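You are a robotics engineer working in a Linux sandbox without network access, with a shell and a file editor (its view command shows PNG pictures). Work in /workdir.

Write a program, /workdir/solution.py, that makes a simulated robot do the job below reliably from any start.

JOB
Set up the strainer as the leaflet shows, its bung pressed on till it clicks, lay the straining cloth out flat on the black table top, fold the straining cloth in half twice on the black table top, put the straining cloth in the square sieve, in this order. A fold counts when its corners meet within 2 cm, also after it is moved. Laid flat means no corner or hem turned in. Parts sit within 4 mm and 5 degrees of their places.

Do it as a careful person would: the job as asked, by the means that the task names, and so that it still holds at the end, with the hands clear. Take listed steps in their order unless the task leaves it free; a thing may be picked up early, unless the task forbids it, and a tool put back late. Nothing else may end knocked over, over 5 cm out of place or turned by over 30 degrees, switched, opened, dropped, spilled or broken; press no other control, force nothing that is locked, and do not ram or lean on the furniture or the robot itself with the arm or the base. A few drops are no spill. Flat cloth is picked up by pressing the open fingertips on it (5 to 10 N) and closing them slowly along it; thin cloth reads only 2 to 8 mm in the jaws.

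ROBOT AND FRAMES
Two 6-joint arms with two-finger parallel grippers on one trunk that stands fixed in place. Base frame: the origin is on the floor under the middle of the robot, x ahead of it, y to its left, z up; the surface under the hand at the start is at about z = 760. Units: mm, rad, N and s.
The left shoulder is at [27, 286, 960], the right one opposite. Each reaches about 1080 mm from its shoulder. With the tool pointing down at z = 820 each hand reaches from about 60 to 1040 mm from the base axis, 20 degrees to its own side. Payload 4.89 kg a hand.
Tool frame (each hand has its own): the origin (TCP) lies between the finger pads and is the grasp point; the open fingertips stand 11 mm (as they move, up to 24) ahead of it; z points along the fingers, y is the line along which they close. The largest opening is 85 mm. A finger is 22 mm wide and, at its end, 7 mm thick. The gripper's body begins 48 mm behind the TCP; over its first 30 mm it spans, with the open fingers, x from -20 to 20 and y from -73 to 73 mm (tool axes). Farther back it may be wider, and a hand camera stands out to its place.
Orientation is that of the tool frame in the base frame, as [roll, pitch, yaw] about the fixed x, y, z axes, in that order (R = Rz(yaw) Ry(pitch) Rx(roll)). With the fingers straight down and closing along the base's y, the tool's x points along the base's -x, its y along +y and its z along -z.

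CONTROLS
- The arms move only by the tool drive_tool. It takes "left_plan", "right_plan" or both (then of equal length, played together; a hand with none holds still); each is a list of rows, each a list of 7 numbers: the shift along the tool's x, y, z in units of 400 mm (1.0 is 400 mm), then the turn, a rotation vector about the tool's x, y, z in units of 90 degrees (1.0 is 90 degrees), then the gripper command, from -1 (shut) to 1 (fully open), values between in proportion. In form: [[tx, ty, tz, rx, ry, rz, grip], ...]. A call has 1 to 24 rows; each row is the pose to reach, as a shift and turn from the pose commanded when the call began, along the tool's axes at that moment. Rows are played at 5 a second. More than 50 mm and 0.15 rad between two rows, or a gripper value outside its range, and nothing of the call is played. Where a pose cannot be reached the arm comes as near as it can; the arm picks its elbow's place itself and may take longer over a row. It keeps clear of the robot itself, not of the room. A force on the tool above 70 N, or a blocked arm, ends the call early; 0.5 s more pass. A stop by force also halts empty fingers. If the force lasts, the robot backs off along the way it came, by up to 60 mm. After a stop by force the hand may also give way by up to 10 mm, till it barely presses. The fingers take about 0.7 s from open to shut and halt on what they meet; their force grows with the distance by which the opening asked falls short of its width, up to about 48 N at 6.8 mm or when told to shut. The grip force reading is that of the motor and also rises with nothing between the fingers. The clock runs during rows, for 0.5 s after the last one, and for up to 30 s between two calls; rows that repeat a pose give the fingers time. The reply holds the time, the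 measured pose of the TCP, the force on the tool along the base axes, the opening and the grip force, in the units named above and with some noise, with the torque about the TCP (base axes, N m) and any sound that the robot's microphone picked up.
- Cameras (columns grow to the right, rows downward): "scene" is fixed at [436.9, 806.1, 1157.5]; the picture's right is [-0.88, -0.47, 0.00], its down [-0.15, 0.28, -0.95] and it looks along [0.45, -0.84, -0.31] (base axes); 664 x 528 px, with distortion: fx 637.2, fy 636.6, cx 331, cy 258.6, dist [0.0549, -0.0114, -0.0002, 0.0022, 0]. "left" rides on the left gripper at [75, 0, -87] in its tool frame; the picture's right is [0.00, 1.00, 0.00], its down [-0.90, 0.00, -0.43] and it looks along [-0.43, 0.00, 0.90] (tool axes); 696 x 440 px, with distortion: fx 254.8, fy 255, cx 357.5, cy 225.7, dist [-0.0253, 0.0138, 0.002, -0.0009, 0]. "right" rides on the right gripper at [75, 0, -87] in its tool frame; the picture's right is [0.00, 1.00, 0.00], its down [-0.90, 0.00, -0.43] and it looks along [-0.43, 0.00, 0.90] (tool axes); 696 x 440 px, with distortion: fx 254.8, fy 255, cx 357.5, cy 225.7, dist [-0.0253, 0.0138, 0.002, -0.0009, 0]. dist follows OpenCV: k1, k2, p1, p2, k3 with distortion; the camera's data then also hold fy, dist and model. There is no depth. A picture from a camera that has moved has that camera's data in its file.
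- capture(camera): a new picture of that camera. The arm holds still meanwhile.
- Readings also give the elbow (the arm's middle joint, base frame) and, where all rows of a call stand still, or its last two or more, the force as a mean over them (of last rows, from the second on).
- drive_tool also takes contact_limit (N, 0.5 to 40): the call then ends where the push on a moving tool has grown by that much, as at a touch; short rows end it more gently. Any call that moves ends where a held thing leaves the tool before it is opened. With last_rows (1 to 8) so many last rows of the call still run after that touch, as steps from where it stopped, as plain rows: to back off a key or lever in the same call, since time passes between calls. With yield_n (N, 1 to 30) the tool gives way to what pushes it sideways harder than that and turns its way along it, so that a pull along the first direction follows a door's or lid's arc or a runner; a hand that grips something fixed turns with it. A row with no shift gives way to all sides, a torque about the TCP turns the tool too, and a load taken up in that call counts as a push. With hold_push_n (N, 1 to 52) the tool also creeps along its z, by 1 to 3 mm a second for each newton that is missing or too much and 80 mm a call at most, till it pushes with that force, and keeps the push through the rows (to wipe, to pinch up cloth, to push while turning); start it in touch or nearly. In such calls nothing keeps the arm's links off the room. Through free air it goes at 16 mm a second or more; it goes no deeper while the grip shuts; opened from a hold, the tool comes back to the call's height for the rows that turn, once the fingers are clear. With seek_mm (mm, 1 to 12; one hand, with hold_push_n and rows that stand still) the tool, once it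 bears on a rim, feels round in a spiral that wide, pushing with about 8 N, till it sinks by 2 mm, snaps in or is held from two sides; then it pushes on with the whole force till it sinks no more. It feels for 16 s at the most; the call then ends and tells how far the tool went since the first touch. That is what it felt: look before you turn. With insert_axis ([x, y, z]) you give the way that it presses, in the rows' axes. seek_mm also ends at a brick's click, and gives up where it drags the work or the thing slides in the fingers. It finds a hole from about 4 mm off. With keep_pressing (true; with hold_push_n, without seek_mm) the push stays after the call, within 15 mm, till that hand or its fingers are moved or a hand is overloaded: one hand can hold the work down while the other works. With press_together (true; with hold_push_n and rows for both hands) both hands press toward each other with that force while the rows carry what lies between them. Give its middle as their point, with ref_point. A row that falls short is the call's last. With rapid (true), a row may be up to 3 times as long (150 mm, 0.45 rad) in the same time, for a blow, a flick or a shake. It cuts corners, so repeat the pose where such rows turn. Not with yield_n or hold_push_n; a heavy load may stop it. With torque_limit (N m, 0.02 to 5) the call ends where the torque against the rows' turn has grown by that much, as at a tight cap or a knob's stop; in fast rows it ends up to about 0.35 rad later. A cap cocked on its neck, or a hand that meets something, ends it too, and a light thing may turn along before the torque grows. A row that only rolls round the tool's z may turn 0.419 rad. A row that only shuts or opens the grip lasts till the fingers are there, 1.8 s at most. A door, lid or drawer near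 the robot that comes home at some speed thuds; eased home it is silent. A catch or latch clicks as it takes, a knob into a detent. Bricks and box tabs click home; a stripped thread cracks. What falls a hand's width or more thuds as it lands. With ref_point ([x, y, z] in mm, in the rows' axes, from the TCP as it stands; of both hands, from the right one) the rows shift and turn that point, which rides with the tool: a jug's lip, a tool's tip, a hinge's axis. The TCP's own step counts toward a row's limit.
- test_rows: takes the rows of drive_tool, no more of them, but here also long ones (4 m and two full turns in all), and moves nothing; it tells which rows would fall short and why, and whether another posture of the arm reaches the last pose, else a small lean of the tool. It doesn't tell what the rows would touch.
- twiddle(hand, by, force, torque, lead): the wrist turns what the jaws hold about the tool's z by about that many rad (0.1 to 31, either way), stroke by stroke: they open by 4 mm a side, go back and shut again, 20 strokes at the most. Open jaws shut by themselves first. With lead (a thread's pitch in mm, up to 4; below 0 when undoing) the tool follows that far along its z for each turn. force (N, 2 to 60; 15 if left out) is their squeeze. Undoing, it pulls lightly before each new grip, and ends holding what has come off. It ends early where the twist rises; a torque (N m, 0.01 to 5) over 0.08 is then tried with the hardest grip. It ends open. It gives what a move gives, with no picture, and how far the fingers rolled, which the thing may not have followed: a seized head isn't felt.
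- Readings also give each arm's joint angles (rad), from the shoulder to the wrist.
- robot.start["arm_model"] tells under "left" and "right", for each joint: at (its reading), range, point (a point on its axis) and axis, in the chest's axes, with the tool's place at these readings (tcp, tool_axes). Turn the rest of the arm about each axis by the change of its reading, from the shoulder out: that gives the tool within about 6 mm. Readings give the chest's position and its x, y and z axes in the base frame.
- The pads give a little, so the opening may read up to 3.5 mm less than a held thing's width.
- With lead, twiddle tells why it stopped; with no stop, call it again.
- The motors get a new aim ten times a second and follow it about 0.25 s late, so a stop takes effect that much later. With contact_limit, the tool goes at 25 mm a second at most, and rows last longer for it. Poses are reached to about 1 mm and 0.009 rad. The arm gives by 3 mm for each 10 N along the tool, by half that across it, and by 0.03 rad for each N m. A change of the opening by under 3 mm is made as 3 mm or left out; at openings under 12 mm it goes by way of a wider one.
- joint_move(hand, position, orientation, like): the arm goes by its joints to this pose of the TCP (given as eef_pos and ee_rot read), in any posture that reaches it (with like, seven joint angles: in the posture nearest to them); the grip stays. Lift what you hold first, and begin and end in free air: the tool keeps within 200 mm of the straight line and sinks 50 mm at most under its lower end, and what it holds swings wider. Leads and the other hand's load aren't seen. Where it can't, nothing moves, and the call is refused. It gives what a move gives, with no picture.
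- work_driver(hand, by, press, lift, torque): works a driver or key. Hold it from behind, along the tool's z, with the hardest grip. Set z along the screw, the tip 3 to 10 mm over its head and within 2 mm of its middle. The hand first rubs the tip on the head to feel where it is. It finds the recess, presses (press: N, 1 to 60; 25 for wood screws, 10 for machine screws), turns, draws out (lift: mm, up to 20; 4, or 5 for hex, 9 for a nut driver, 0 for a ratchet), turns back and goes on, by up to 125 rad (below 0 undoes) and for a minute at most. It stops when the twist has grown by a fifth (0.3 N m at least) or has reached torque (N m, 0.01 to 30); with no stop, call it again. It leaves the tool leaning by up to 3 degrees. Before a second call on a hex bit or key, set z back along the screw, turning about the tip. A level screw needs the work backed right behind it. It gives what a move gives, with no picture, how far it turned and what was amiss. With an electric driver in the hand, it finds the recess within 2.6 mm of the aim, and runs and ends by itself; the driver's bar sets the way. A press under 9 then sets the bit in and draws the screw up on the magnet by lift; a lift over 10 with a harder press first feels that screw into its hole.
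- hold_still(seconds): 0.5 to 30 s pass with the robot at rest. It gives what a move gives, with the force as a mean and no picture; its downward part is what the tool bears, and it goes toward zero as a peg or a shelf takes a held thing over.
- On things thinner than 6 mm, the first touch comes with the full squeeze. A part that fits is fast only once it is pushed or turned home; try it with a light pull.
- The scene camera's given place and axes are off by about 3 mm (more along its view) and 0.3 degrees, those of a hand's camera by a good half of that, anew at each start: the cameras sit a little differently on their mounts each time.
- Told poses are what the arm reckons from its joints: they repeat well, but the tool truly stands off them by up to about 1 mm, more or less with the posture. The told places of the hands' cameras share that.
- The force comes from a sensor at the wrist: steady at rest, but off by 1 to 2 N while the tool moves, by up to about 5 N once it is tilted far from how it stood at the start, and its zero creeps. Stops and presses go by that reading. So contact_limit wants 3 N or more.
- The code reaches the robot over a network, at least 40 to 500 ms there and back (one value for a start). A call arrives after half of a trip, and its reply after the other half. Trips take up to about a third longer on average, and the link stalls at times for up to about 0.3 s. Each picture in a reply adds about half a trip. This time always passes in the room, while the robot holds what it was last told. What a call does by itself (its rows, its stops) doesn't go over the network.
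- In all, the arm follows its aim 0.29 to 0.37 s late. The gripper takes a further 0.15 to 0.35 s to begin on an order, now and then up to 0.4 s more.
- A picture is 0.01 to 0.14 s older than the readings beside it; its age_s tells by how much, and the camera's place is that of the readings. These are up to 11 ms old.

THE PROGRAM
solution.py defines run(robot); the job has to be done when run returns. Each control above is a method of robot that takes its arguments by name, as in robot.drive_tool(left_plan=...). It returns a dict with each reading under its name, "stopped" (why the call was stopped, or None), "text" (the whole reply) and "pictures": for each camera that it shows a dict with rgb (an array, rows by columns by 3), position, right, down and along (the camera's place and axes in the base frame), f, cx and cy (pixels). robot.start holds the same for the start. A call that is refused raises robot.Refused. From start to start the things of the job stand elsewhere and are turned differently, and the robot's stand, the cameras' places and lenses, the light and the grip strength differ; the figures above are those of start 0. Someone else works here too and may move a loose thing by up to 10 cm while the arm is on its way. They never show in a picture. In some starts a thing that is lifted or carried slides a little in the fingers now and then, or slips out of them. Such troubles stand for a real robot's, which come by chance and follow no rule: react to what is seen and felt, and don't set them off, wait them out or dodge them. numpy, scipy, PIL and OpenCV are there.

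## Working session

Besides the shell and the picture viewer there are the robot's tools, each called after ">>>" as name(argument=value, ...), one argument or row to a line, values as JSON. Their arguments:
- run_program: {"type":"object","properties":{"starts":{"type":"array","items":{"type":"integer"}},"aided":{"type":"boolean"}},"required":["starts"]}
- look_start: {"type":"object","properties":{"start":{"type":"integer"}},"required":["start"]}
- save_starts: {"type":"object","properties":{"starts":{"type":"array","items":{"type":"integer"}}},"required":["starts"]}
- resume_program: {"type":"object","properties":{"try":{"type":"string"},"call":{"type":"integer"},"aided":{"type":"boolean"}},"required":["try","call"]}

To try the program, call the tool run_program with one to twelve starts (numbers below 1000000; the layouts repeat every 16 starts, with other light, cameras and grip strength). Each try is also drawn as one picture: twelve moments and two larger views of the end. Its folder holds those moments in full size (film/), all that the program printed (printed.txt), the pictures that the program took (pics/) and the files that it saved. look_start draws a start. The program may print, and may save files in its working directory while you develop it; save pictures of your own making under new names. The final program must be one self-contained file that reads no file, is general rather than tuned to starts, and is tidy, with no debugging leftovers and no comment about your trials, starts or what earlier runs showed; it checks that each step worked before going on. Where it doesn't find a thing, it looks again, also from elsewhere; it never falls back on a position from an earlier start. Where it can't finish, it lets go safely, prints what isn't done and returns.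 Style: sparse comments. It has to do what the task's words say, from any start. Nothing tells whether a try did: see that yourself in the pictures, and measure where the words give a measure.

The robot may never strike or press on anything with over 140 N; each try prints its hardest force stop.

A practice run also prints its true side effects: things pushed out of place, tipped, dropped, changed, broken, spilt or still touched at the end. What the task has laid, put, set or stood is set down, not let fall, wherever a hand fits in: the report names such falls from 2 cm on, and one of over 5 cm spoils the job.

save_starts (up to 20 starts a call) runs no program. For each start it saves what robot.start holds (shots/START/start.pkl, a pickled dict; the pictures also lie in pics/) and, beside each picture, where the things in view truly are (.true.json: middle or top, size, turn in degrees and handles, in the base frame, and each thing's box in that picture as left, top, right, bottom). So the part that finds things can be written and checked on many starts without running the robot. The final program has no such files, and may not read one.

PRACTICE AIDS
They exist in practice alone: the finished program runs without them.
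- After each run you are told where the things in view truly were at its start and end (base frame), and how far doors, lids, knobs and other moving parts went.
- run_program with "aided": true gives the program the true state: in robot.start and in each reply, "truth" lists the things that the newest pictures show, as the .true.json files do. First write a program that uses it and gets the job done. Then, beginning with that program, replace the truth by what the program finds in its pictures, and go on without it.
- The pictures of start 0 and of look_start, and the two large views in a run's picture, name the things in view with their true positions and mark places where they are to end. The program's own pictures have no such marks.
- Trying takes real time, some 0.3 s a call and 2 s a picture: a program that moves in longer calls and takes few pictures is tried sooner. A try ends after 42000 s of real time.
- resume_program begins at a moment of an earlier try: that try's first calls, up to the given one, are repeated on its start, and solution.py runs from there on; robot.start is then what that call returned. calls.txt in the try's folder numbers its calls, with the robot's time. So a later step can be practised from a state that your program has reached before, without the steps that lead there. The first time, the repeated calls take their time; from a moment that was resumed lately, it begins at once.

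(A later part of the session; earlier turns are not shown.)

```bash
cd /workdir; ls; ls dev; wc -l dev/*.py; cat dev/mk.sh
```

```text
__pycache__
dev
pics
runs
shots
solution.py
start0
tmp
a_head.py
b_view.py
base0.py
c_parts.py
cam0.py
d_table.py
e_arms.py
exp1.py
f_strainer.py
free.py
m1.py
m2.py
m3.py
m4.py
mk.sh
mont.py
old_exp0.py
t.py
v1.py
v2.py
v3.py
z_dev.py
   89 dev/a_head.py
  190 dev/b_view.py
   81 dev/base0.py
  240 dev/c_parts.py
   36 dev/cam0.py
  118 dev/d_table.py
  186 dev/e_arms.py
  154 dev/exp1.py
  582 dev/f_strainer.py
   21 dev/free.py
    4 dev/m1.py
   13 dev/m2.py
   24 dev/m3.py
   45 dev/m4.py
   15 dev/mont.py
   53 dev/old_exp0.py
   56 dev/t.py
    1 dev/v1.py
    1 dev/v2.py
    1 dev/v3.py
   55 dev/z_dev.py
 1965 total
#!/bin/bash
cd /workdir; cat dev/[a-y]_*.py dev/z_dev.py $(for m in "$@"; do echo dev/$m.py; done) > solution.py; python3 -m py_compile solution.py && date
```

```bash
cd /workdir/dev; cat a_head.py b_view.py c_parts.py
```

```text
"""Sets up the strainer, then spreads the straining cloth, folds it twice and puts it in the sieve."""
import cv2
import numpy as np
from scipy import ndimage
from scipy.optimize import least_squares
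from scipy.spatial.transform import Rotation

TABLE, TABLE_DEPTH = 760.0, 800.0
HANDS = ("left", "right")
OTHER = {"left": "right", "right": "left"}
UP = np.array([0.0, 0.0, 1.0])
CAMERA_AT = np.array([75.0, 0.0, -87.0])
CAMERA_AXES = np.array([[0.0, 1.0, 0.0], [-0.9026, 0.0, -0.4305], [-0.4305, 0.0, 0.9026]])

PAN_SIDE, PAN_HEIGHT = 221.0, 60.0
NOTCHES, NOTCH_WIDTH, NOTCH_FLOOR = (-70.0, 0.0, 70.0), 13.4, 38.0
NIPPLE_TOP = 19.0
BAR_LENGTH, BAR_WIDTH, BAR_HEIGHT, HEAD_LENGTH, HEAD_WIDTH = 241.0, 11.0, 10.5, 8.0, 20.0
SIEVE_SIDE, SIEVE_HEIGHT, SIEVE_WALL, SIEVE_BITE = 208.5, 36.0, 4.0, 20.0
CLOTH_SIDE, CLOTH_HEAP = 300.0, 75.0
BUNG_SIZE, BUNG_SEAT = 24.0, 18.5
BOARD_HEIGHT, RAIL_HEIGHT = 8.0, 16.0


class GiveUp(Exception):
    """The job can't go on."""


class Mishap(Exception):
    """A step went wrong; it may be tried again after a new look."""


class PanMoved(Mishap):
    pass


# ---------------------------------------------------------------- geometry

def wrap(a, period=2 * np.pi):
    return (a + period / 2) % period - period / 2


def unit(v):
    return np.asarray(v, float) / max(np.linalg.norm(v), 1e-9)


def norm(v):
    return float(np.linalg.norm(v))


def bearing(v):
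    return float(np.arctan2(v[1], v[0]))


def toward(a):
    return np.array([np.cos(a), np.sin(a), 0.0])


def at(xy, z):
    return np.array([xy[0], xy[1], z], float)


def turn(rotvec):
    return Rotation.from_rotvec(rotvec).as_matrix()


def down(heading=0.0, lean=0.0, roll=0.0):
    """Fingers down with the camera behind them as seen along the heading.

    lean points the fingers along the heading, roll points them to its left."""
    return turn(UP * heading) @ turn([roll, 0, 0]) @ turn([0, -lean, 0]) @ np.diag([-1.0, 1.0, -1.0])


def heading_of(R):
    return bearing(R[:, 1]) - np.pi / 2


def tip_length(opening):
    return float(np.interp(opening, [0, 20, 40, 60, 85], [24.2, 24.2, 22.7, 19.0, 11.0]))


def square(centre, yaw, side, other=None):
    half = np.array([[1, 1], [-1, 1], [-1, -1], [1, -1]]) * [side / 2, (other or side) / 2]
    return np.asarray(centre, float)[:2] + half @ turn(UP * yaw)[:2, :2].T


def box_corners(x, y, z):
    return np.array([[a, b, c] for a in x for b in y for c in z], float)


# ---------------------------------------------------------------- pictures

class View:
    """A picture, its camera, and the pixels that the gripper doesn't hide."""

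    def __init__(self, pic, opening=None, mount=None):
        self.rgb = np.ascontiguousarray(pic["rgb"])
        u, _, vt = np.linalg.svd(np.array([pic["right"], pic["down"], pic["along"]], float))
        self.told = np.array(pic["position"], float), u @ vt
        self.K = np.array([[pic["f"], 0, pic["cx"]], [0, pic.get("fy", pic["f"]), pic["cy"]], [0, 0, 1.0]])
        self.dist = np.array(pic.get("dist", np.zeros(5)), float)
        self.remount(np.zeros(6) if mount is None else mount)
        self.clear = np.full(self.rgb.shape[:2], 255, np.uint8)
        self.clear[:3] = self.clear[-3:] = self.clear[:, :3] = self.clear[:, -3:] = 0
        if opening is not None:
            self.tool = self.told[1].T @ CAMERA_AXES
            self.tcp = self.told[0] - self.tool @ CAMERA_AT
            self.hide_gripper(opening)
        self.colour = self.balanced()
        self.grey = self.colour.mean(2)

    def remount(self, mount):
        """Applies the camera's mounting error: a shift and a turn in its own axes."""
        pos, axes = self.told
        self.pos, self.axes = pos + mount[:3] @ axes, turn(mount[3:]) @ axes

    def hide(self, points, margin=9):
        hull = cv2.convexHull(np.clip(self.project(points), -2000, 2000).astype(np.int32))
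        cv2.fillConvexPoly(self.clear, hull, 0)
        cv2.polylines(self.clear, [hull], True, 0, 2 * margin)

    def hide_gripper(self, opening):
        w, tip = opening / 2, tip_length(opening)
        for s in (-1, 1):
            pad = box_corners((-11, 11), (s * w, s * (w + 8)), (tip, tip - 38))
            back = box_corners((-13, 13), (s * (w + 2), s * (w + 18)), (tip - 22, tip - 48))
            joint = box_corners((-18, 18), (s * (w + 2), s * (w + 34)), (tip - 44, tip - 52))
            root = box_corners((-18, 18), (s * 10, s * 68), (-78,))
            for part in (pad, back, np.vstack([joint, root])):
                self.hide(self.tcp + part @ self.tool.T)
        self.hide(self.tcp + box_corners((-30, 25), (-30, 30), (-66, -90)) @ self.tool.T)

    def balanced(self):
        """The picture with the table's grey made neutral."""
        img = self.rgb.astype(np.float32)
        px = cv2.blur(img, (5, 5))[::4, ::4][self.clear[::4, ::4] > 0] + 1
        ratio = np.log(px / px.mean(1, keepdims=True))
        level = px.mean(1)
        plain = (np.ptp(ratio, axis=1) < 0.45) & (level > 25) & (level < np.percentile(level, 70))
        cast = np.median(ratio[plain], axis=0) if plain.sum() > 50 else np.zeros(3)
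        return img * np.exp(-cast).astype(np.float32)

    def project(self, points):
        c = (np.asarray(points, float) - self.pos) @ self.axes.T
        depth = np.maximum(c[..., 2], 1e-3)
        x, y = np.clip(c[..., 0] / depth, -4, 4), np.clip(c[..., 1] / depth, -4, 4)
        k1, k2, p1, p2, k3 = self.dist
        r2 = np.minimum(x * x + y * y, 3.2)
        gain = 1 + r2 * (k1 + r2 * (k2 + r2 * k3))
        u = x * gain + 2 * p1 * x * y + p2 * (r2 + 2 * x * x)
        v = y * gain + p1 * (r2 + 2 * y * y) + 2 * p2 * x * y
        return np.stack([self.K[0, 0] * u + self.K[0, 2], self.K[1, 1] * v + self.K[1, 2]], -1)

    def rays(self, px):
        px = np.asarray(px, float)
        flat = cv2.undistortPoints(px.reshape(-1, 1, 2), self.K, self.dist).reshape(-1, 2)
        d = np.c_[flat, np.ones(len(flat))] @ self.axes
        return (d / np.linalg.norm(d, axis=1, keepdims=True)).reshape(*px.shape[:-1], 3)

    def on_plane(self, px, z):
        d = self.rays(px)
        return self.pos + d * ((z - self.pos[2]) / np.minimum(d[..., 2:], -1e-3))

    def pick(self, image, px):
        px = np.asarray(px, np.float32)
        flat = px if px.ndim == 3 else px.reshape(1, -1, 2)
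        out = cv2.remap(image, flat[..., 0], flat[..., 1], cv2.INTER_LINEAR)
        return out if px.ndim == 3 else out[0]

    def sample(self, image, points):
        return self.pick(image, self.project(points))

    def sees(self, points):
        return self.sample(self.clear, points) > 250

    def tint(self, channel):
        """How far one colour stands above the other two, as a share of the brightness."""
        img = cv2.GaussianBlur(self.colour, (0, 0), 0.7)
        return (img[..., channel] - np.delete(img, channel, 2).max(2)) / (img.max(2) + 15)


class Grid:
    """A raster over the table: rows run along x, columns along y."""

    def __init__(self, low, high, step):
        self.low, self.step = np.array(low[:2], float), step
        self.shape = tuple(int(n) for n in np.ceil((np.array(high[:2]) - self.low) / step))
        self.xy = self.low + step * np.stack(np.indices(self.shape), -1)

    def plane(self, z):
        return np.dstack([self.xy, np.full(self.shape, z)])

    def cell(self, xy):
        return (np.asarray(xy, float)[..., :2] - self.low) / self.step

    def place(self, cell):
        return self.low + self.step * np.asarray(cell, float)

    def value(self, image, xy, outside=0):
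        cells = np.moveaxis(np.atleast_2d(self.cell(xy)), -1, 0)
        return ndimage.map_coordinates(image, cells, order=0, cval=outside)

    def polygon(self, corners):
        mask = np.zeros(self.shape, np.uint8)
        cv2.fillPoly(mask, [np.round(self.cell(corners)[:, ::-1] * 16).astype(np.int32)], 1, shift=4)
        return mask > 0


def blobs(mask, least):
    """The mask's connected parts of at least so many pixels, the largest first."""
    count, labels, stats, _ = cv2.connectedComponentsWithStats(mask.astype(np.uint8))
    order = sorted(range(1, count), key=lambda i: -stats[i, cv2.CC_STAT_AREA])
    return [labels == i for i in order if stats[i, cv2.CC_STAT_AREA] >= least]


def disc(radius):
    return cv2.getStructuringElement(cv2.MORPH_ELLIPSE, (2 * int(radius) + 1,) * 2)


def morph(mask, how, radius):
    return cv2.morphologyEx(mask.astype(np.uint8), how, disc(radius)) > 0


def find_edges(view, image, points, outward, reach):
    """For outline points: where the image falls off most steeply going outward, within reach pixels."""
    px = view.project(points)
    normal = view.project(points + outward) - px
    along = view.project(points + np.cross(UP, outward)) - px
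    along /= np.linalg.norm(along, axis=1, keepdims=True) + 1e-9
    normal -= along * (normal * along).sum(1, keepdims=True)
    normal /= np.linalg.norm(normal, axis=1, keepdims=True) + 1e-9
    steps = np.arange(-reach - 1, reach + 1.01, 0.25)
    line = px[:, None] + steps[:, None] * normal[:, None]
    profile = sum(view.pick(image, line + k * along[:, None]) for k in (-1.5, -0.5, 0.5, 1.5)) / 4
    fall = -ndimage.gaussian_filter1d(profile, 2.5, axis=1, order=1, mode="nearest") * 4
    best = 4 + np.argmax(fall[:, 4:-4] * (1 - 0.4 * (steps[4:-4] / reach) ** 2), axis=1)
    rows = np.arange(len(px))
    for _ in range(3):
        best = np.clip(best + np.argmax([fall[rows, best + k] for k in (-1, 0, 1)], axis=0) - 1, 1, len(steps) - 2)
    a, b, c = (fall[rows, best + k] for k in (-1, 0, 1))
    offset = steps[best] + 0.25 * np.clip(0.5 * (a - c) / np.minimum(a - 2 * b + c, -1e-9), -1, 1)
    seen = view.pick(view.clear, line).min(1) > 250
    return px + offset[:, None] * normal, normal, np.where(seen, b, np.nan)


def fit_outline(views, images, outline, start, spread, least, reaches, mount=None):
    """Fits outline(pose, view) -> (points, outward) to the pictures; with mount, the camera's place too.

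    Returns the pose, the mount, and the share of the visible outline that lies on an edge."""
    n = len(start)
    prior = np.r_[start, [] if mount is None else np.zeros(6)]
    spread = np.r_[spread, [] if mount is None else [2.5, 2.5, 4.0, 0.004, 0.004, 0.004]]
    x, share = np.r_[start, [] if mount is None else mount], 0.0

    def misses(x):
        out = []
        for view, (px, normal, use) in zip(views, found):
            if mount is not None:
                view.remount(x[n:])
            out.append(((view.project(outline(x[:n], view)[0][use]) - px[use]) * normal[use]).sum(1))
        return np.concatenate(out)

    def cost(x):
        r = misses(x) / scale
        return np.r_[0.5 * np.sign(r) * np.sqrt(np.log1p(r * r)), (x - prior) / spread]

    for reach in reaches:
        found, visible = [], 0
        for view, image in zip(views, images):
            px, normal, strength = find_edges(view, image, *outline(x[:n], view), reach)
            found.append((px, normal, np.nan_to_num(strength) > least))
            visible += np.isfinite(strength).sum()
        if sum(use.sum() for _, _, use in found) < 15:
            return x[:n], x[n:], 0.0
        scale = max(0.3, reach / 6)
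        x = least_squares(cost, x, x_scale=spread, max_nfev=25).x
        share = (np.abs(misses(x)) < 1.0).sum() / visible
    return x[:n], x[n:], share


# ---------------------------------------------------------------- the parts in pictures

def square_outline(side, along):
    """Points on the four sides of a square about the origin, and their outward directions."""
    sides = [toward(k * np.pi / 2) for k in range(4)]
    points = [d * side / 2 + np.outer(along, np.cross(UP, d)) for d in sides]
    return np.vstack(points), np.repeat(sides, len(along), axis=0)


def pan_outline(pose, view=None):
    """pose: x, y, yaw, side. The bars run along the pan's x."""
    along = np.r_[-104:-80:4, -59:-10:4, 11:60:4, 84:105:4]
    points, outward = square_outline(pose[3], along)
    R = turn(UP * pose[2])
    return at(pose, TABLE + PAN_HEIGHT) + points @ R.T, outward @ R.T


def sieve_frame(pose):
    return turn([pose[4], pose[5], 0]) @ turn(UP * pose[3])


def sieve_outline(pose, view=None):
    """pose: the middle of the rim, yaw, two tilts, side."""
    points, outward = square_outline(pose[6], np.arange(-88, 89, 5.5))
    R = sieve_frame(pose)
    points, outward = pose[:3] + points @ R.T, outward @ R.T
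    if view is not None:
        points -= np.outer(((view.pos - points) * outward).sum(1) > 0, R[:, 2] * SIEVE_HEIGHT)
    return points, outward


def search_pan(views):
    """The pan's place and its yaw up to a quarter turn: a square of edges at the height of its rim."""
    grid = Grid((200, -500), (1200, 800), 2.0)
    plane = grid.plane(TABLE + PAN_HEIGHT)
    slopes, foreign = [], np.zeros(grid.shape, np.float32)
    for view in views:
        flat, seen = np.log(view.sample(view.grey, plane) + 20), view.sees(plane)
        seen = morph(seen, cv2.MORPH_ERODE, 2)
        slopes.append([cv2.Sobel(flat, cv2.CV_32F, *d, ksize=3) * seen / 8 for d in ((0, 1), (1, 0))] + [seen])
        coloured = np.maximum(view.tint(1), view.tint(2)) > 0.12
        foreign = np.maximum(foreign, view.sample(coloured.astype(np.float32), plane) * seen)
    weight = np.maximum(sum(s[2].astype(np.float32) for s in slopes), 1.5)
    plain = cv2.blur(foreign, (90, 90)) < 0.04
    half, size = PAN_SIDE / 2 / grid.step, 171
    best = (0.0, None)
    for yaw in np.radians(np.arange(0, 90, 2.0)):
        sides = []
        for k in range(4):
            d = toward(yaw + k * np.pi / 2)[:2]
            fall = sum(np.clip(-(gx * d[0] + gy * d[1]), 0, 0.08) for gx, gy, _ in slopes) / weight
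            ends = size // 2 + half * (d + np.outer([-0.95, 0.95], [-d[1], d[0]]))
            kernel = np.zeros((size, size), np.float32)
            cv2.line(kernel, *(tuple(int(round(16 * c)) for c in e[::-1]) for e in ends), 1.0, 1, shift=4)
            sides.append(cv2.filter2D(cv2.dilate(fall.astype(np.float32), disc(1)), -1, kernel / kernel.sum()))
        score = (np.mean(sides, 0) + np.min(sides, 0)) * plain
        cell = np.unravel_index(np.argmax(score), grid.shape)
        if score[cell] > best[0]:
            best = score[cell], np.r_[grid.place(cell), yaw, PAN_SIDE]
    return best[1] if best[0] > 0.06 else None


def notch_evidence(views, pose):
    """How much more the rim is broken at the notches' places on the pan's x walls than on its y walls."""
    score = np.zeros(2)
    offsets = np.arange(-14, 14.1, 1.0)
    for view in views:
        for k in range(4):
            d = toward(pose[2] + k * np.pi / 2)
            for notch in NOTCHES:
                rim = at(pose, TABLE + PAN_HEIGHT) + d * (pose[3] / 2 - 1.5)
                rim = rim + np.outer(notch + offsets, np.cross(UP, d))
                if view.sees(rim).all():
                    level = np.log(view.sample(view.grey, rim) + 10)
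                    gap = level[np.abs(offsets) < 5].mean()
                    score[k % 2] += np.clip(min(level[:5].mean(), level[-5:].mean()) - gap, -0.3, 0.3)
    return score[0] - score[1]


def bar_frame(pose):
    return turn(UP * pose[3]) @ turn([0, pose[4], 0])


def bar_outline(pose, view):
    """pose: the middle, yaw, pitch."""
    half = BAR_LENGTH / 2
    points, outward = [], []
    for s in (-1, 1):
        edge = [([x, s * BAR_WIDTH / 2], [0, s]) for x in np.arange(-102, 103, 4.0)]
        edge += [([s * half, y], [s, 0]) for y in np.arange(-7, 7.1, 1.4)]
        edge += [([e * (half - x), s * HEAD_WIDTH / 2], [0, s]) for x in (3, 4, 5) for e in (-1, 1)]
        points += [[*p, BAR_HEIGHT / 2] for p, _ in edge]
        outward += [[*d, 0] for _, d in edge]
    R = bar_frame(pose)
    points, outward = pose[:3] + np.array(points) @ R.T, np.array(outward) @ R.T
    points -= np.outer(((view.pos - points) * outward).sum(1) > 0, R[:, 2] * BAR_HEIGHT)
    return points, outward


def whiteness(view):
    return view.colour.min(2)


def search_bars(view, z, low=(200, -750), high=(1150, 750)):
    """Places and yaws of bar-sized white streaks, the clearest first."""
    grid = Grid(low, high, 2.0)
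    plane = grid.plane(z)
    seen = view.sees(plane)
    level = cv2.GaussianBlur(np.log(view.sample(whiteness(view), plane) + 20), (0, 0), 1.0)

    def shifted(image, d):
        M = np.float32([[1, 0, -d[1] / grid.step], [0, 1, -d[0] / grid.step]])
        return cv2.warpAffine(image, M, image.shape[::-1], borderMode=cv2.BORDER_REPLICATE)

    best, yaws = np.zeros(grid.shape, np.float32), np.zeros(grid.shape)
    for yaw in np.radians(np.arange(0, 180, 2.0)):
        d, n = toward(yaw)[:2], toward(yaw + np.pi / 2)[:2]
        ridge = np.clip(level - np.maximum(shifted(level, n * 15), shifted(level, -n * 15)), 0, 0.4) * seen
        kernel = np.zeros((121, 121), np.float32)
        ends = 60 + np.outer([-1, 1], d) * (BAR_LENGTH / 2 - 2) / grid.step
        cv2.line(kernel, *(tuple(int(round(16 * c)) for c in e[::-1]) for e in ends), 1.0, 1, shift=4)
        score = cv2.filter2D(ridge.astype(np.float32), -1, kernel / kernel.sum())
        beyond = np.maximum(*(shifted(ridge.astype(np.float32), s * d * (BAR_LENGTH / 2 + 22)) for s in (-1, 1)))
        score -= 0.8 * beyond
        yaws[score > best] = yaw
        best = np.maximum(best, score)
    found = []
    while best.max() > 0.2 and len(found) < 6:
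        cell = np.unravel_index(np.argmax(best), grid.shape)
        found.append(np.r_[grid.place(cell), z, yaws[cell], 0.0])
        best[grid.polygon(square(found[-1], yaws[cell], 2 * BAR_LENGTH, 36))] = 0
    return found


def common_mask(views, masks, grid, z, least=2):
    """Where on the plane z every picture that sees the place shows the mask."""
    plane = grid.plane(z)
    seen = np.array([v.sees(plane) for v in views])
    hit = np.array([v.sample(m.astype(np.uint8) * 255, plane) > 127 for v, m in zip(views, masks)])
    return (hit | ~seen).all(0) & (seen.sum(0) >= min(least, len(views)))


def search_bung(views, grid):
    masks = [morph(v.tint(0) > 0.33, cv2.MORPH_DILATE, 2) for v in views]
    for least in (2, 1):
        for z in (TABLE + 14, TABLE + 40, TABLE + 70):
            found = blobs(common_mask(views, masks, grid, z, least), 330 / grid.step ** 2)
            found = [b for b in found if b.sum() < 3000 / grid.step ** 2]
            if found:
                return at(grid.xy[found[0]].mean(0), z)
    return None


def red_blob(view, near):
    """The whole outline, in pixels, of the bung-sized red thing nearest to a place."""
    size = view.K[0, 0] * BUNG_SIZE / ((near - view.pos) @ view.axes[2])
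    best = None
    for blob in blobs(view.tint(0) > 0.3, 0.4 * size ** 2):
        px = np.argwhere(blob)[:, ::-1]
        off = norm(px.mean(0) - view.project(near)) / size
        if off < 5.5 and view.clear[blob].min() > 0 and (best is None or off < best[0]):
            best = off, cv2.convexHull(px.astype(np.float32))[:, 0]
    return None if best is None else best[1]


def fit_bung(views, near):
    """The bung's middle and axis from its outlines; the axis points to its closed end."""
    outlines = [red_blob(v, near) for v in views]
    if any(o is None for o in outlines):
        return None
    angles = np.linspace(0, 2 * np.pi, 36, endpoint=False)
    fan = np.c_[np.cos(angles), np.sin(angles)]

    def misses(centre, axis, grow):
        a = unit(np.cross(axis, [0.3, 0.5, 0.81]))
        ring = fan @ [a, np.cross(axis, a)] * BUNG_SIZE / 2
        ends = [ring + axis * h for h in (-BUNG_SIZE / 2, BUNG_SIZE / 2 - 2)] + [0.85 * ring + axis * BUNG_SIZE / 2]
        hull = centre + np.vstack(ends)
        return np.concatenate([(v.project(hull) @ fan.T).max(0) + grow - (o @ fan.T).max(0)
                               for v, o in zip(views, outlines)])

    guess = views[-1].on_plane(outlines[-1].mean(0), near[2])
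    fits = [least_squares(lambda x: np.r_[misses(x[:3], UP, x[3]), x[3]], np.r_[guess, 0], loss="soft_l1")]
    for yaw in np.arange(4) * np.pi / 4:
        fits.append(least_squares(lambda x: np.r_[misses(x[:3], toward(x[4]), x[3]), x[3]],
                                  np.r_[guess, 0, yaw], loss="soft_l1"))
    x = min(fits, key=lambda f: f.cost * (1 if len(f.x) == 4 else 1.5)).x
    return x[:3], UP.copy() if len(x) == 4 else toward(x[4])


def shows_hole(view, centre, axis):
    """Whether the bung's end along axis is its open one."""
    a = unit(np.cross(axis, [0.3, 0.5, 0.81]))
    angles = np.linspace(0, 2 * np.pi, 16, endpoint=False)
    ring = np.c_[np.cos(angles), np.sin(angles)] @ [a, np.cross(axis, a)]
    face = centre + axis * BUNG_SIZE / 2
    inner, outer = (np.mean(view.sample(view.colour[..., 0].copy(), face + ring * r)) for r in (3.0, 8.5))
    return inner < 0.8 * outer


def search_sieve(views, grid):
    masks = [morph(v.tint(1) > 0.09, cv2.MORPH_CLOSE, 4) for v in views]
    for z in (TABLE + 30, TABLE + 70):
        for blob in blobs(common_mask(views, masks, grid, z, 1), 22000 / grid.step ** 2):
            (x, y), size, angle = cv2.minAreaRect(grid.xy[blob].astype(np.float32))
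            if 150 < min(size) and max(size) < 290:
                return np.array([x, y, z + 12, np.radians(angle), 0, 0, SIEVE_SIDE])
    return None


def cloth_mask(view, zone):
    """The pixels of light, sharply outlined stuff within zone; gleams on the table have soft outlines."""
    zone = zone & (view.clear > 0)
    level = np.log(cv2.GaussianBlur(view.grey, (0, 0), 0.8) + 10)
    smooth = cv2.GaussianBlur(view.colour, (0, 0), 2.0)
    warmth = (smooth[..., :2].mean(2) - smooth[..., 2]) / (smooth.mean(2) + 10)
    coloured = np.max([view.tint(0) - 0.12, view.tint(1), view.tint(2)], axis=0) > 0.1
    zone &= ~morph(coloured, cv2.MORPH_DILATE, 2)
    if zone.sum() < 500:
        return np.zeros_like(zone)
    dark = zone & (level <= np.percentile(level[zone], 30))
    score = level - np.median(level[dark]) + 7 * np.clip(warmth - np.median(warmth[dark]), -0.1, 0.1)
    score = ndimage.median_filter(score, 3)
    slope = np.hypot(cv2.Sobel(level, cv2.CV_32F, 1, 0), cv2.Sobel(level, cv2.CV_32F, 0, 1)) / 8
    top = np.percentile(score[zone], 99)
    seeds = np.zeros(zone.shape, np.int32)
    seeds[~zone | morph(score < 0.3 * top, cv2.MORPH_ERODE, 1)] = 1
    seeds[morph(zone & (score > 0.68 * top), cv2.MORPH_ERODE, 1)] = 2
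    relief = np.clip(level * 80 - 250, 0, 255).astype(np.uint8)
    mask = cv2.watershed(cv2.merge([relief] * 3), seeds) != 1
    mask &= zone
    keep = np.zeros_like(mask)
    sharp = cv2.dilate(slope, disc(2))
    for blob in blobs(ndimage.binary_fill_holes(mask), 150):
        rim = blob & ~morph(blob, cv2.MORPH_ERODE, 1) & morph(zone, cv2.MORPH_ERODE, 3)
        if rim.sum() > 20 and np.median(sharp[rim]) > 0.08:
            keep |= blob
    return keep
```

```bash
cd /workdir/dev; cat d_table.py e_arms.py
```

```text
# ---------------------------------------------------------------- the table

class Table:
    """What stands where on the table, as a map of heights."""

    def __init__(self):
        self.grid = Grid((150, -800), (1250, 850), 3.0)
        self.top = np.zeros(self.grid.shape, bool)
        self.things = {}
        self.leaflet = np.zeros(self.grid.shape)

    def mark(self, name, corners, height):
        self.things[name] = self.grid.polygon(corners), height

    def heights(self, without=(), margin=0.0):
        out = self.leaflet.copy()
        for name, (mask, height) in self.things.items():
            if name not in without:
                out = np.maximum(out, mask * height)
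        if margin:
            out = cv2.dilate(out, disc(np.ceil(margin / self.grid.step)))
        return TABLE + out

    def bare(self, without=()):
        return self.top & (self.heights(without) <= TABLE)

    def room(self, without=()):
        """The distance from each cell to the nearest thing or edge."""
        return ndimage.distance_transform_edt(np.pad(self.bare(without), 1))[1:-1, 1:-1] * self.grid.step

    def zone(self, view, margin=6.0):
        """The pixels in which nothing but the table top or the cloth can show."""
        rows, cols = np.indices(view.grey.shape)
        px = np.dstack([cols, rows])[::2, ::2].astype(float)
        heights = self.heights(("cloth",), margin)
        ok = self.grid.value(morph(self.top, cv2.MORPH_ERODE, 1), view.on_plane(px, TABLE))
        for z in TABLE + np.array([0.5, 20, 40, 60, 84]):
            ok &= self.grid.value(heights, view.on_plane(px, z), 0) < z
        return cv2.resize(ok.astype(np.uint8), view.grey.shape[::-1], interpolation=cv2.INTER_NEAREST) > 0

    def find_top(self, views):
        """The top ends toward the robot where the floor begins to show."""
        grid = self.grid
        floor = []
        for v in views:
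            c = cv2.GaussianBlur(v.colour, (0, 0), 1.0)
            floor.append(((c[..., 0] - c[..., 2]) / (c.mean(2) + 10) > 0.17) & (v.tint(0) < 0.25))
        shows = np.zeros(grid.shape, bool)
        for v, mask in zip(views, floor):
            shows |= common_mask([v], [mask], grid, TABLE)
        shows = morph(shows, cv2.MORPH_OPEN, 2)
        x, y = grid.xy[:, 0, 0], grid.xy[0, :, 1]
        middle = np.abs(y - 50) < 400
        rows = np.flatnonzero((shows[:, middle].mean(1) > 0.3) & (x < 560))
        if not len(rows):
            return False
        band = np.abs(x - x[rows[-1]]) < 40
        ends = [(y[j], x[np.flatnonzero(shows[:, j] & band)[-1]]) for j in np.flatnonzero(middle)
                if (shows[:, j] & band).any()]
        ends = np.array(ends)
        line = least_squares(lambda k: k[0] + k[1] * ends[:, 0] - ends[:, 1], [x[rows[-1]], 0], loss="cauchy", f_scale=3).x
        self.top = grid.xy[..., 0] > line[0] + line[1] * grid.xy[..., 1] + 4
        self.top &= grid.xy[..., 0] < line[0] + TABLE_DEPTH
        return True

    def trim_top(self):
        """Sideways, only the stretch that things stand on is known to be table."""
        y = self.grid.xy[..., 1]
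        taken = y[self.things["board"][0] | self.things["pan"][0]]
        self.top &= (y > taken.min()) & (y < taken.max() + 15)

    def find_board(self, views):
        grid = self.grid
        masks = [np.maximum(v.tint(2), v.tint(1)) > 0.1 for v in views]
        plane = grid.plane(TABLE + BOARD_HEIGHT)
        votes = sum((v.sample(v.tint(2), plane) > 0.12) * v.sees(plane) * 1.0 for v in views)
        blue = (votes > 0) & common_mask(views, [morph(m, cv2.MORPH_CLOSE, 8) for m in masks], grid, plane[0, 0, 2], 1)
        blue = morph(morph(blue & (grid.xy[..., 0] > grid.xy[self.top][:, 0].min()), cv2.MORPH_OPEN, 2), cv2.MORPH_CLOSE, 6)
        found = blobs(blue, 25000 / grid.step ** 2)
        if not found:
            return False
        self.mark("board", cv2.boxPoints(cv2.minAreaRect(grid.xy[found[0]].astype(np.float32))), RAIL_HEIGHT)
        return True

    def find_leaflet(self, views):
        """The leaflet's foot is the long straight step from the dark table to white paper."""
        grid = self.grid
        plane = grid.plane(TABLE + 2)
        total, count = np.zeros(grid.shape, np.float32), np.zeros(grid.shape, np.float32)
        for v in views:
            level = np.log(v.sample(whiteness(v), plane) + 20)
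            seen = morph(v.sees(plane), cv2.MORPH_ERODE, 3)
            total += np.clip(np.roll(level, -2, 0) - np.roll(level, 2, 0), 0, 0.7) * seen
            count += seen
        step = total / np.maximum(count, 1) * (grid.xy[..., 0] < grid.xy[self.top][:, 0].max() - 60)
        step *= grid.xy[..., 0] > 560
        best = (0.3, None, 0.0)
        for yaw in np.radians(np.arange(-20, 21, 1.0)):
            kernel = np.zeros((151, 151), np.float32)
            ends = 75 + np.outer([-1, 1], toward(yaw + np.pi / 2)[:2]) * 210 / grid.step
            cv2.line(kernel, *(tuple(int(round(16 * c)) for c in e[::-1]) for e in ends), 1.0, 1, shift=4)
            score = cv2.filter2D(step.astype(np.float32), -1, kernel / kernel.sum())
            cell = np.unravel_index(np.argmax(score), grid.shape)
            if score[cell] > best[0]:
                best = score[cell], grid.place(cell), yaw
        if best[1] is None:
            return False
        behind, aside = np.moveaxis((grid.xy - best[1]) @ turn(UP * best[2])[:2, :2], -1, 0)
        self.leaflet = np.clip(behind * 2.0 + 12, 0, 270) * ((behind > -4) & (np.abs(aside) < 222))
        return True

    def cloth_in(self, views):
        """The cloth's footprint on the map, or None."""
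        masks = [cloth_mask(v, self.zone(v)) for v in views]
        found = blobs(morph(common_mask(views, masks, self.grid, TABLE + 4, 1), cv2.MORPH_OPEN, 1), 8000 / self.grid.step ** 2)
        return found[0] if found else None


# ---------------------------------------------------------------- the arms

def gripper_points(opening):
    """Points on the skin of the gripper and its camera, in the tool's frame."""
    w, tip = opening / 2, tip_length(opening)
    layers = [(tip, 11, w, w + 7), (tip - 22, 12, w, w + 14), (tip - 44, 16, w, w + 26), (tip - 62, 20, 0, max(w + 31, 52))]
    points = [[x, s * y, z] for z, half, inner, outer in layers for s in (-1, 1)
              for x in (-half, 0, half) for y in np.linspace(inner, outer, 3)]
    ring = np.array([toward(a) for a in np.arange(12) * np.pi / 6])
    camera = box_corners((50, 75, 98), (-24, 0, 24), (-72, -115))
    return np.vstack([points, ring * 44 - UP * 75, ring * 46 - UP * 140, ring * 62 - UP * 200, camera])


class Arms:
    def __init__(self, robot, table):
        self.robot, self.table = robot, table
        self.now = robot.start
        self.asked = {h: 85.0 if self.width(h) > 83 else self.width(h) for h in HANDS}
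        self.mount = {h: np.zeros(6) for h in HANDS}
        self.load = {h: np.zeros((0, 3)) for h in HANDS}
        self.sounds = ""
        chest = np.array(robot.start["chest position"], float)
        self.base = {h: chest + robot.start["arm_model"][h]["point"][0] for h in HANDS}

    def pos(self, hand):
        return np.array(self.now[hand + "_eef_pos"], float)

    def rot(self, hand):
        return Rotation.from_euler("xyz", self.now[hand + "_ee_rot"]).as_matrix()

    def width(self, hand):
        return self.now[hand + "_gripper_width"]

    def force(self, hand):
        return np.array(self.now[hand + "_ft_force"], float)

    def torque(self, hand):
        return np.array(self.now[hand + "_wrist_torque"], float)

    def look(self, camera):
        pic = self.robot.capture(camera=camera)["pictures"][camera]
        return View(pic, self.width(camera), self.mount[camera]) if camera in HANDS else View(pic)

    def rest(self, seconds=0.5):
        self.now = self.robot.hold_still(seconds=seconds)

    def azimuth(self, hand, p, R):
        """The direction of the arm's plane."""
        wrist = p - 242 * R[:, 2] - self.base[hand]
        aside = np.arcsin(min(133 / max(norm(wrist[:2]), 1), 1))
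        return bearing(wrist) + (aside if hand == "left" else -aside)

    def slack(self, hand, p, R):
        """How many mm, roughly, the pose lies within the arm's reach; below 0 if outside."""
        wrist = p - 242 * R[:, 2] - self.base[hand]
        azimuth = self.azimuth(hand, p, R)
        out, across = toward(azimuth), toward(azimuth + np.pi / 2)
        elbow_side = wrist - 100 * unit(np.cross(R[:, 2], across))
        span = np.hypot(elbow_side @ out, elbow_side[2])
        twist = abs(wrap(heading_of(R) - azimuth))
        return min(803 - span, span - 200, 400 * (2.9 - twist))

    def clearance(self, p, R, points, heights):
        world = p + points @ R.T
        return float((world[:, 2] - self.table.grid.value(heights, world, TABLE)).min())

    def play(self, paths, **options):
        """Runs lists of (position, rotation, opening). True if a touch ended them."""
        count = max(len(path) for path in paths.values())
        for first in range(0, count, 24):
            plans = {}
            for hand, path in paths.items():
                p0, R0 = self.pos(hand), self.rot(hand)
                rows = [path[min(k, len(path) - 1)] for k in range(first, min(first + 24, count))]
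                plans[hand + "_plan"] = [
                    np.r_[R0.T @ (p - p0) / 400, Rotation.from_matrix(R0.T @ R).as_rotvec() / (np.pi / 2),
                          np.clip(opening / 42.5 - 1, -1, 1)].tolist() for p, R, opening in rows]
                self.asked[hand] = rows[-1][2]
            try:
                self.now = self.robot.drive_tool(**plans, **options)
            except self.robot.Refused as refusal:
                self.rest()
                raise Mishap(f"a move was refused: {refusal}")
            self.sounds += " ".join(line for line in self.now["text"].splitlines() if line.startswith("heard"))
            why = self.now["stopped"]
            if why and ("as much as was asked" in why or "seek_mm" in options):
                return True
            if why:
                raise Mishap(why)
            for hand, path in paths.items():
                goal = path[min(first + 24, len(path)) - 1][0]
                if any(key.startswith(hand + " hand out of reach") for key in self.now) and norm(self.pos(hand) - goal) > 10:
                    raise Mishap(f"the {hand} hand can't get there")
        return False

    def rows(self, ways, step):
        """Even rows through each hand's waypoints (position, rotation, opening); None keeps a value."""
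        paths = {hand: [] for hand in ways}
        last = {hand: (self.pos(hand), self.rot(hand), self.asked[hand]) for hand in ways}
        for stage in zip(*ways.values()):
            legs, count = {}, 1
            for hand, way in zip(ways, stage):
                p0, R0, _ = last[hand]
                way = (*way, None, None)[:3]
                p, R, opening = (old if new is None else new for old, new in zip(last[hand], way))
                p = np.asarray(p, float)
                a0, a1 = self.azimuth(hand, p0, R0), self.azimuth(hand, p, R)
                swing = wrap(heading_of(R) - a1) - wrap(heading_of(R0) - a0) + wrap(a1 - a0)
                tilt = Rotation.from_matrix(R0.T @ turn(-UP * swing) @ R).as_rotvec()
                legs[hand], last[hand] = (p0, R0, p, swing, tilt, opening), (p, R, opening)
                count = max(count, norm(p - p0) / step, np.hypot(swing, norm(tilt)) / 0.13)
            count = int(np.ceil(count))
            for hand, (p0, R0, p, swing, tilt, opening) in legs.items():
                paths[hand] += [(p0 + (p - p0) * f, turn(UP * swing * f) @ R0 @ turn(tilt * f), opening)
                                for f in np.arange(1, count + 1) / count]
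        return paths

    def move_all(self, ways, step=44.0, **options):
        return self.play(self.rows(ways, step), **options)

    def move(self, hand, p=None, R=None, opening=None, step=44.0, **options):
        return self.move_all({hand: [(p, R, opening)]}, step, **options)

    def settle(self, hand, p, R):
        for _ in range(3):
            if norm(self.pos(hand) - p) < 0.45 and Rotation.from_matrix(R.T @ self.rot(hand)).magnitude() < 0.0025:
                return
            self.move(hand, p, R)

    def jaws(self, hand, opening):
        self.play({hand: [(self.pos(hand), self.rot(hand), opening)] * 3})

    def route(self, hand, p, R, opening=None, margin=18.0):
        """Waypoints up, across at the least height that clears everything, and down."""
        p0, R0 = self.pos(hand), self.rot(hand)
        opening = self.asked[hand] if opening is None else opening
        points = np.vstack([gripper_points(max(opening, self.width(hand))), self.load[hand]])
        heights = self.table.heights(margin=12)
        level = self.rows({hand: [(at(p, p0[2]), R)]}, 20.0)[hand]
        z = p0[2] + margin - min(self.clearance(q, Q, points, heights) for q, Q, _ in level + [(p0, R0, 0)])
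        if z <= min(p0[2], p[2]):
            return [(p0, R0), (p, R, opening), (p,)]
        return [(at(p0, max(z, p0[2])), R0), (at(p, max(z, p[2])), R, opening), (p,)]

    def travel(self, hand, p, R, opening=None, step=44.0):
        self.give_way(OTHER[hand], p)
        self.move_all({hand: self.route(hand, p, R, opening)}, step)
        if norm(self.pos(hand) - p) > 4:
            self.move(hand, p, R, step=step)
        if norm(self.pos(hand) - p) > 8:
            raise Mishap(f"the {hand} hand doesn't get to its place")

    def home(self, hand):
        return at(self.base[hand] + [380, 40 if hand == "left" else -40, 0], TABLE + 270), down()

    def park(self, hand):
        if norm(self.pos(hand) - self.home(hand)[0]) > 20:
            self.move_all({hand: self.route(hand, *self.home(hand), margin=40)})

    def give_way(self, hand, p):
        """Parks an idle hand that is near where the other one is going."""
        side = 1 if hand == "left" else -1
        inner = min(side * self.pos(hand)[1], side * self.base[hand][1])
        if self.width(hand) > 14 and inner - max(side * p[1], side * self.pos(OTHER[hand])[1]) < 330:
            self.park(hand)

    def eye_pose(self, hand, target, heading, height, ahead, lean=0.0):
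        """A pose with the camera so far over and behind the target, or as near to that as is safe."""
        heights, points = self.table.heights(margin=12), gripper_points(85)
        inward = unit(at(self.base[hand] - target, 0))
        for back in np.arange(0, 260, 15.0):
            R = down(heading, lean)
            p = target + UP * height - toward(heading) * ahead + inward * back - R @ CAMERA_AT
            if self.slack(hand, p, R) > 0 and self.clearance(p, R, points, heights) > 25:
                return p, R
        return None

    def inspect(self, hand, target, heading, height, ahead, opening=85.0):
        for change in (0, 0.5, -0.5, 1.0, -1.0, np.pi):
            pose = self.eye_pose(hand, np.asarray(target, float)[:3], heading + change, height, ahead)
            if pose is not None:
                self.travel(hand, *pose, opening)
                return self.look(hand)
        raise Mishap(f"the {hand} hand can't look there")
```

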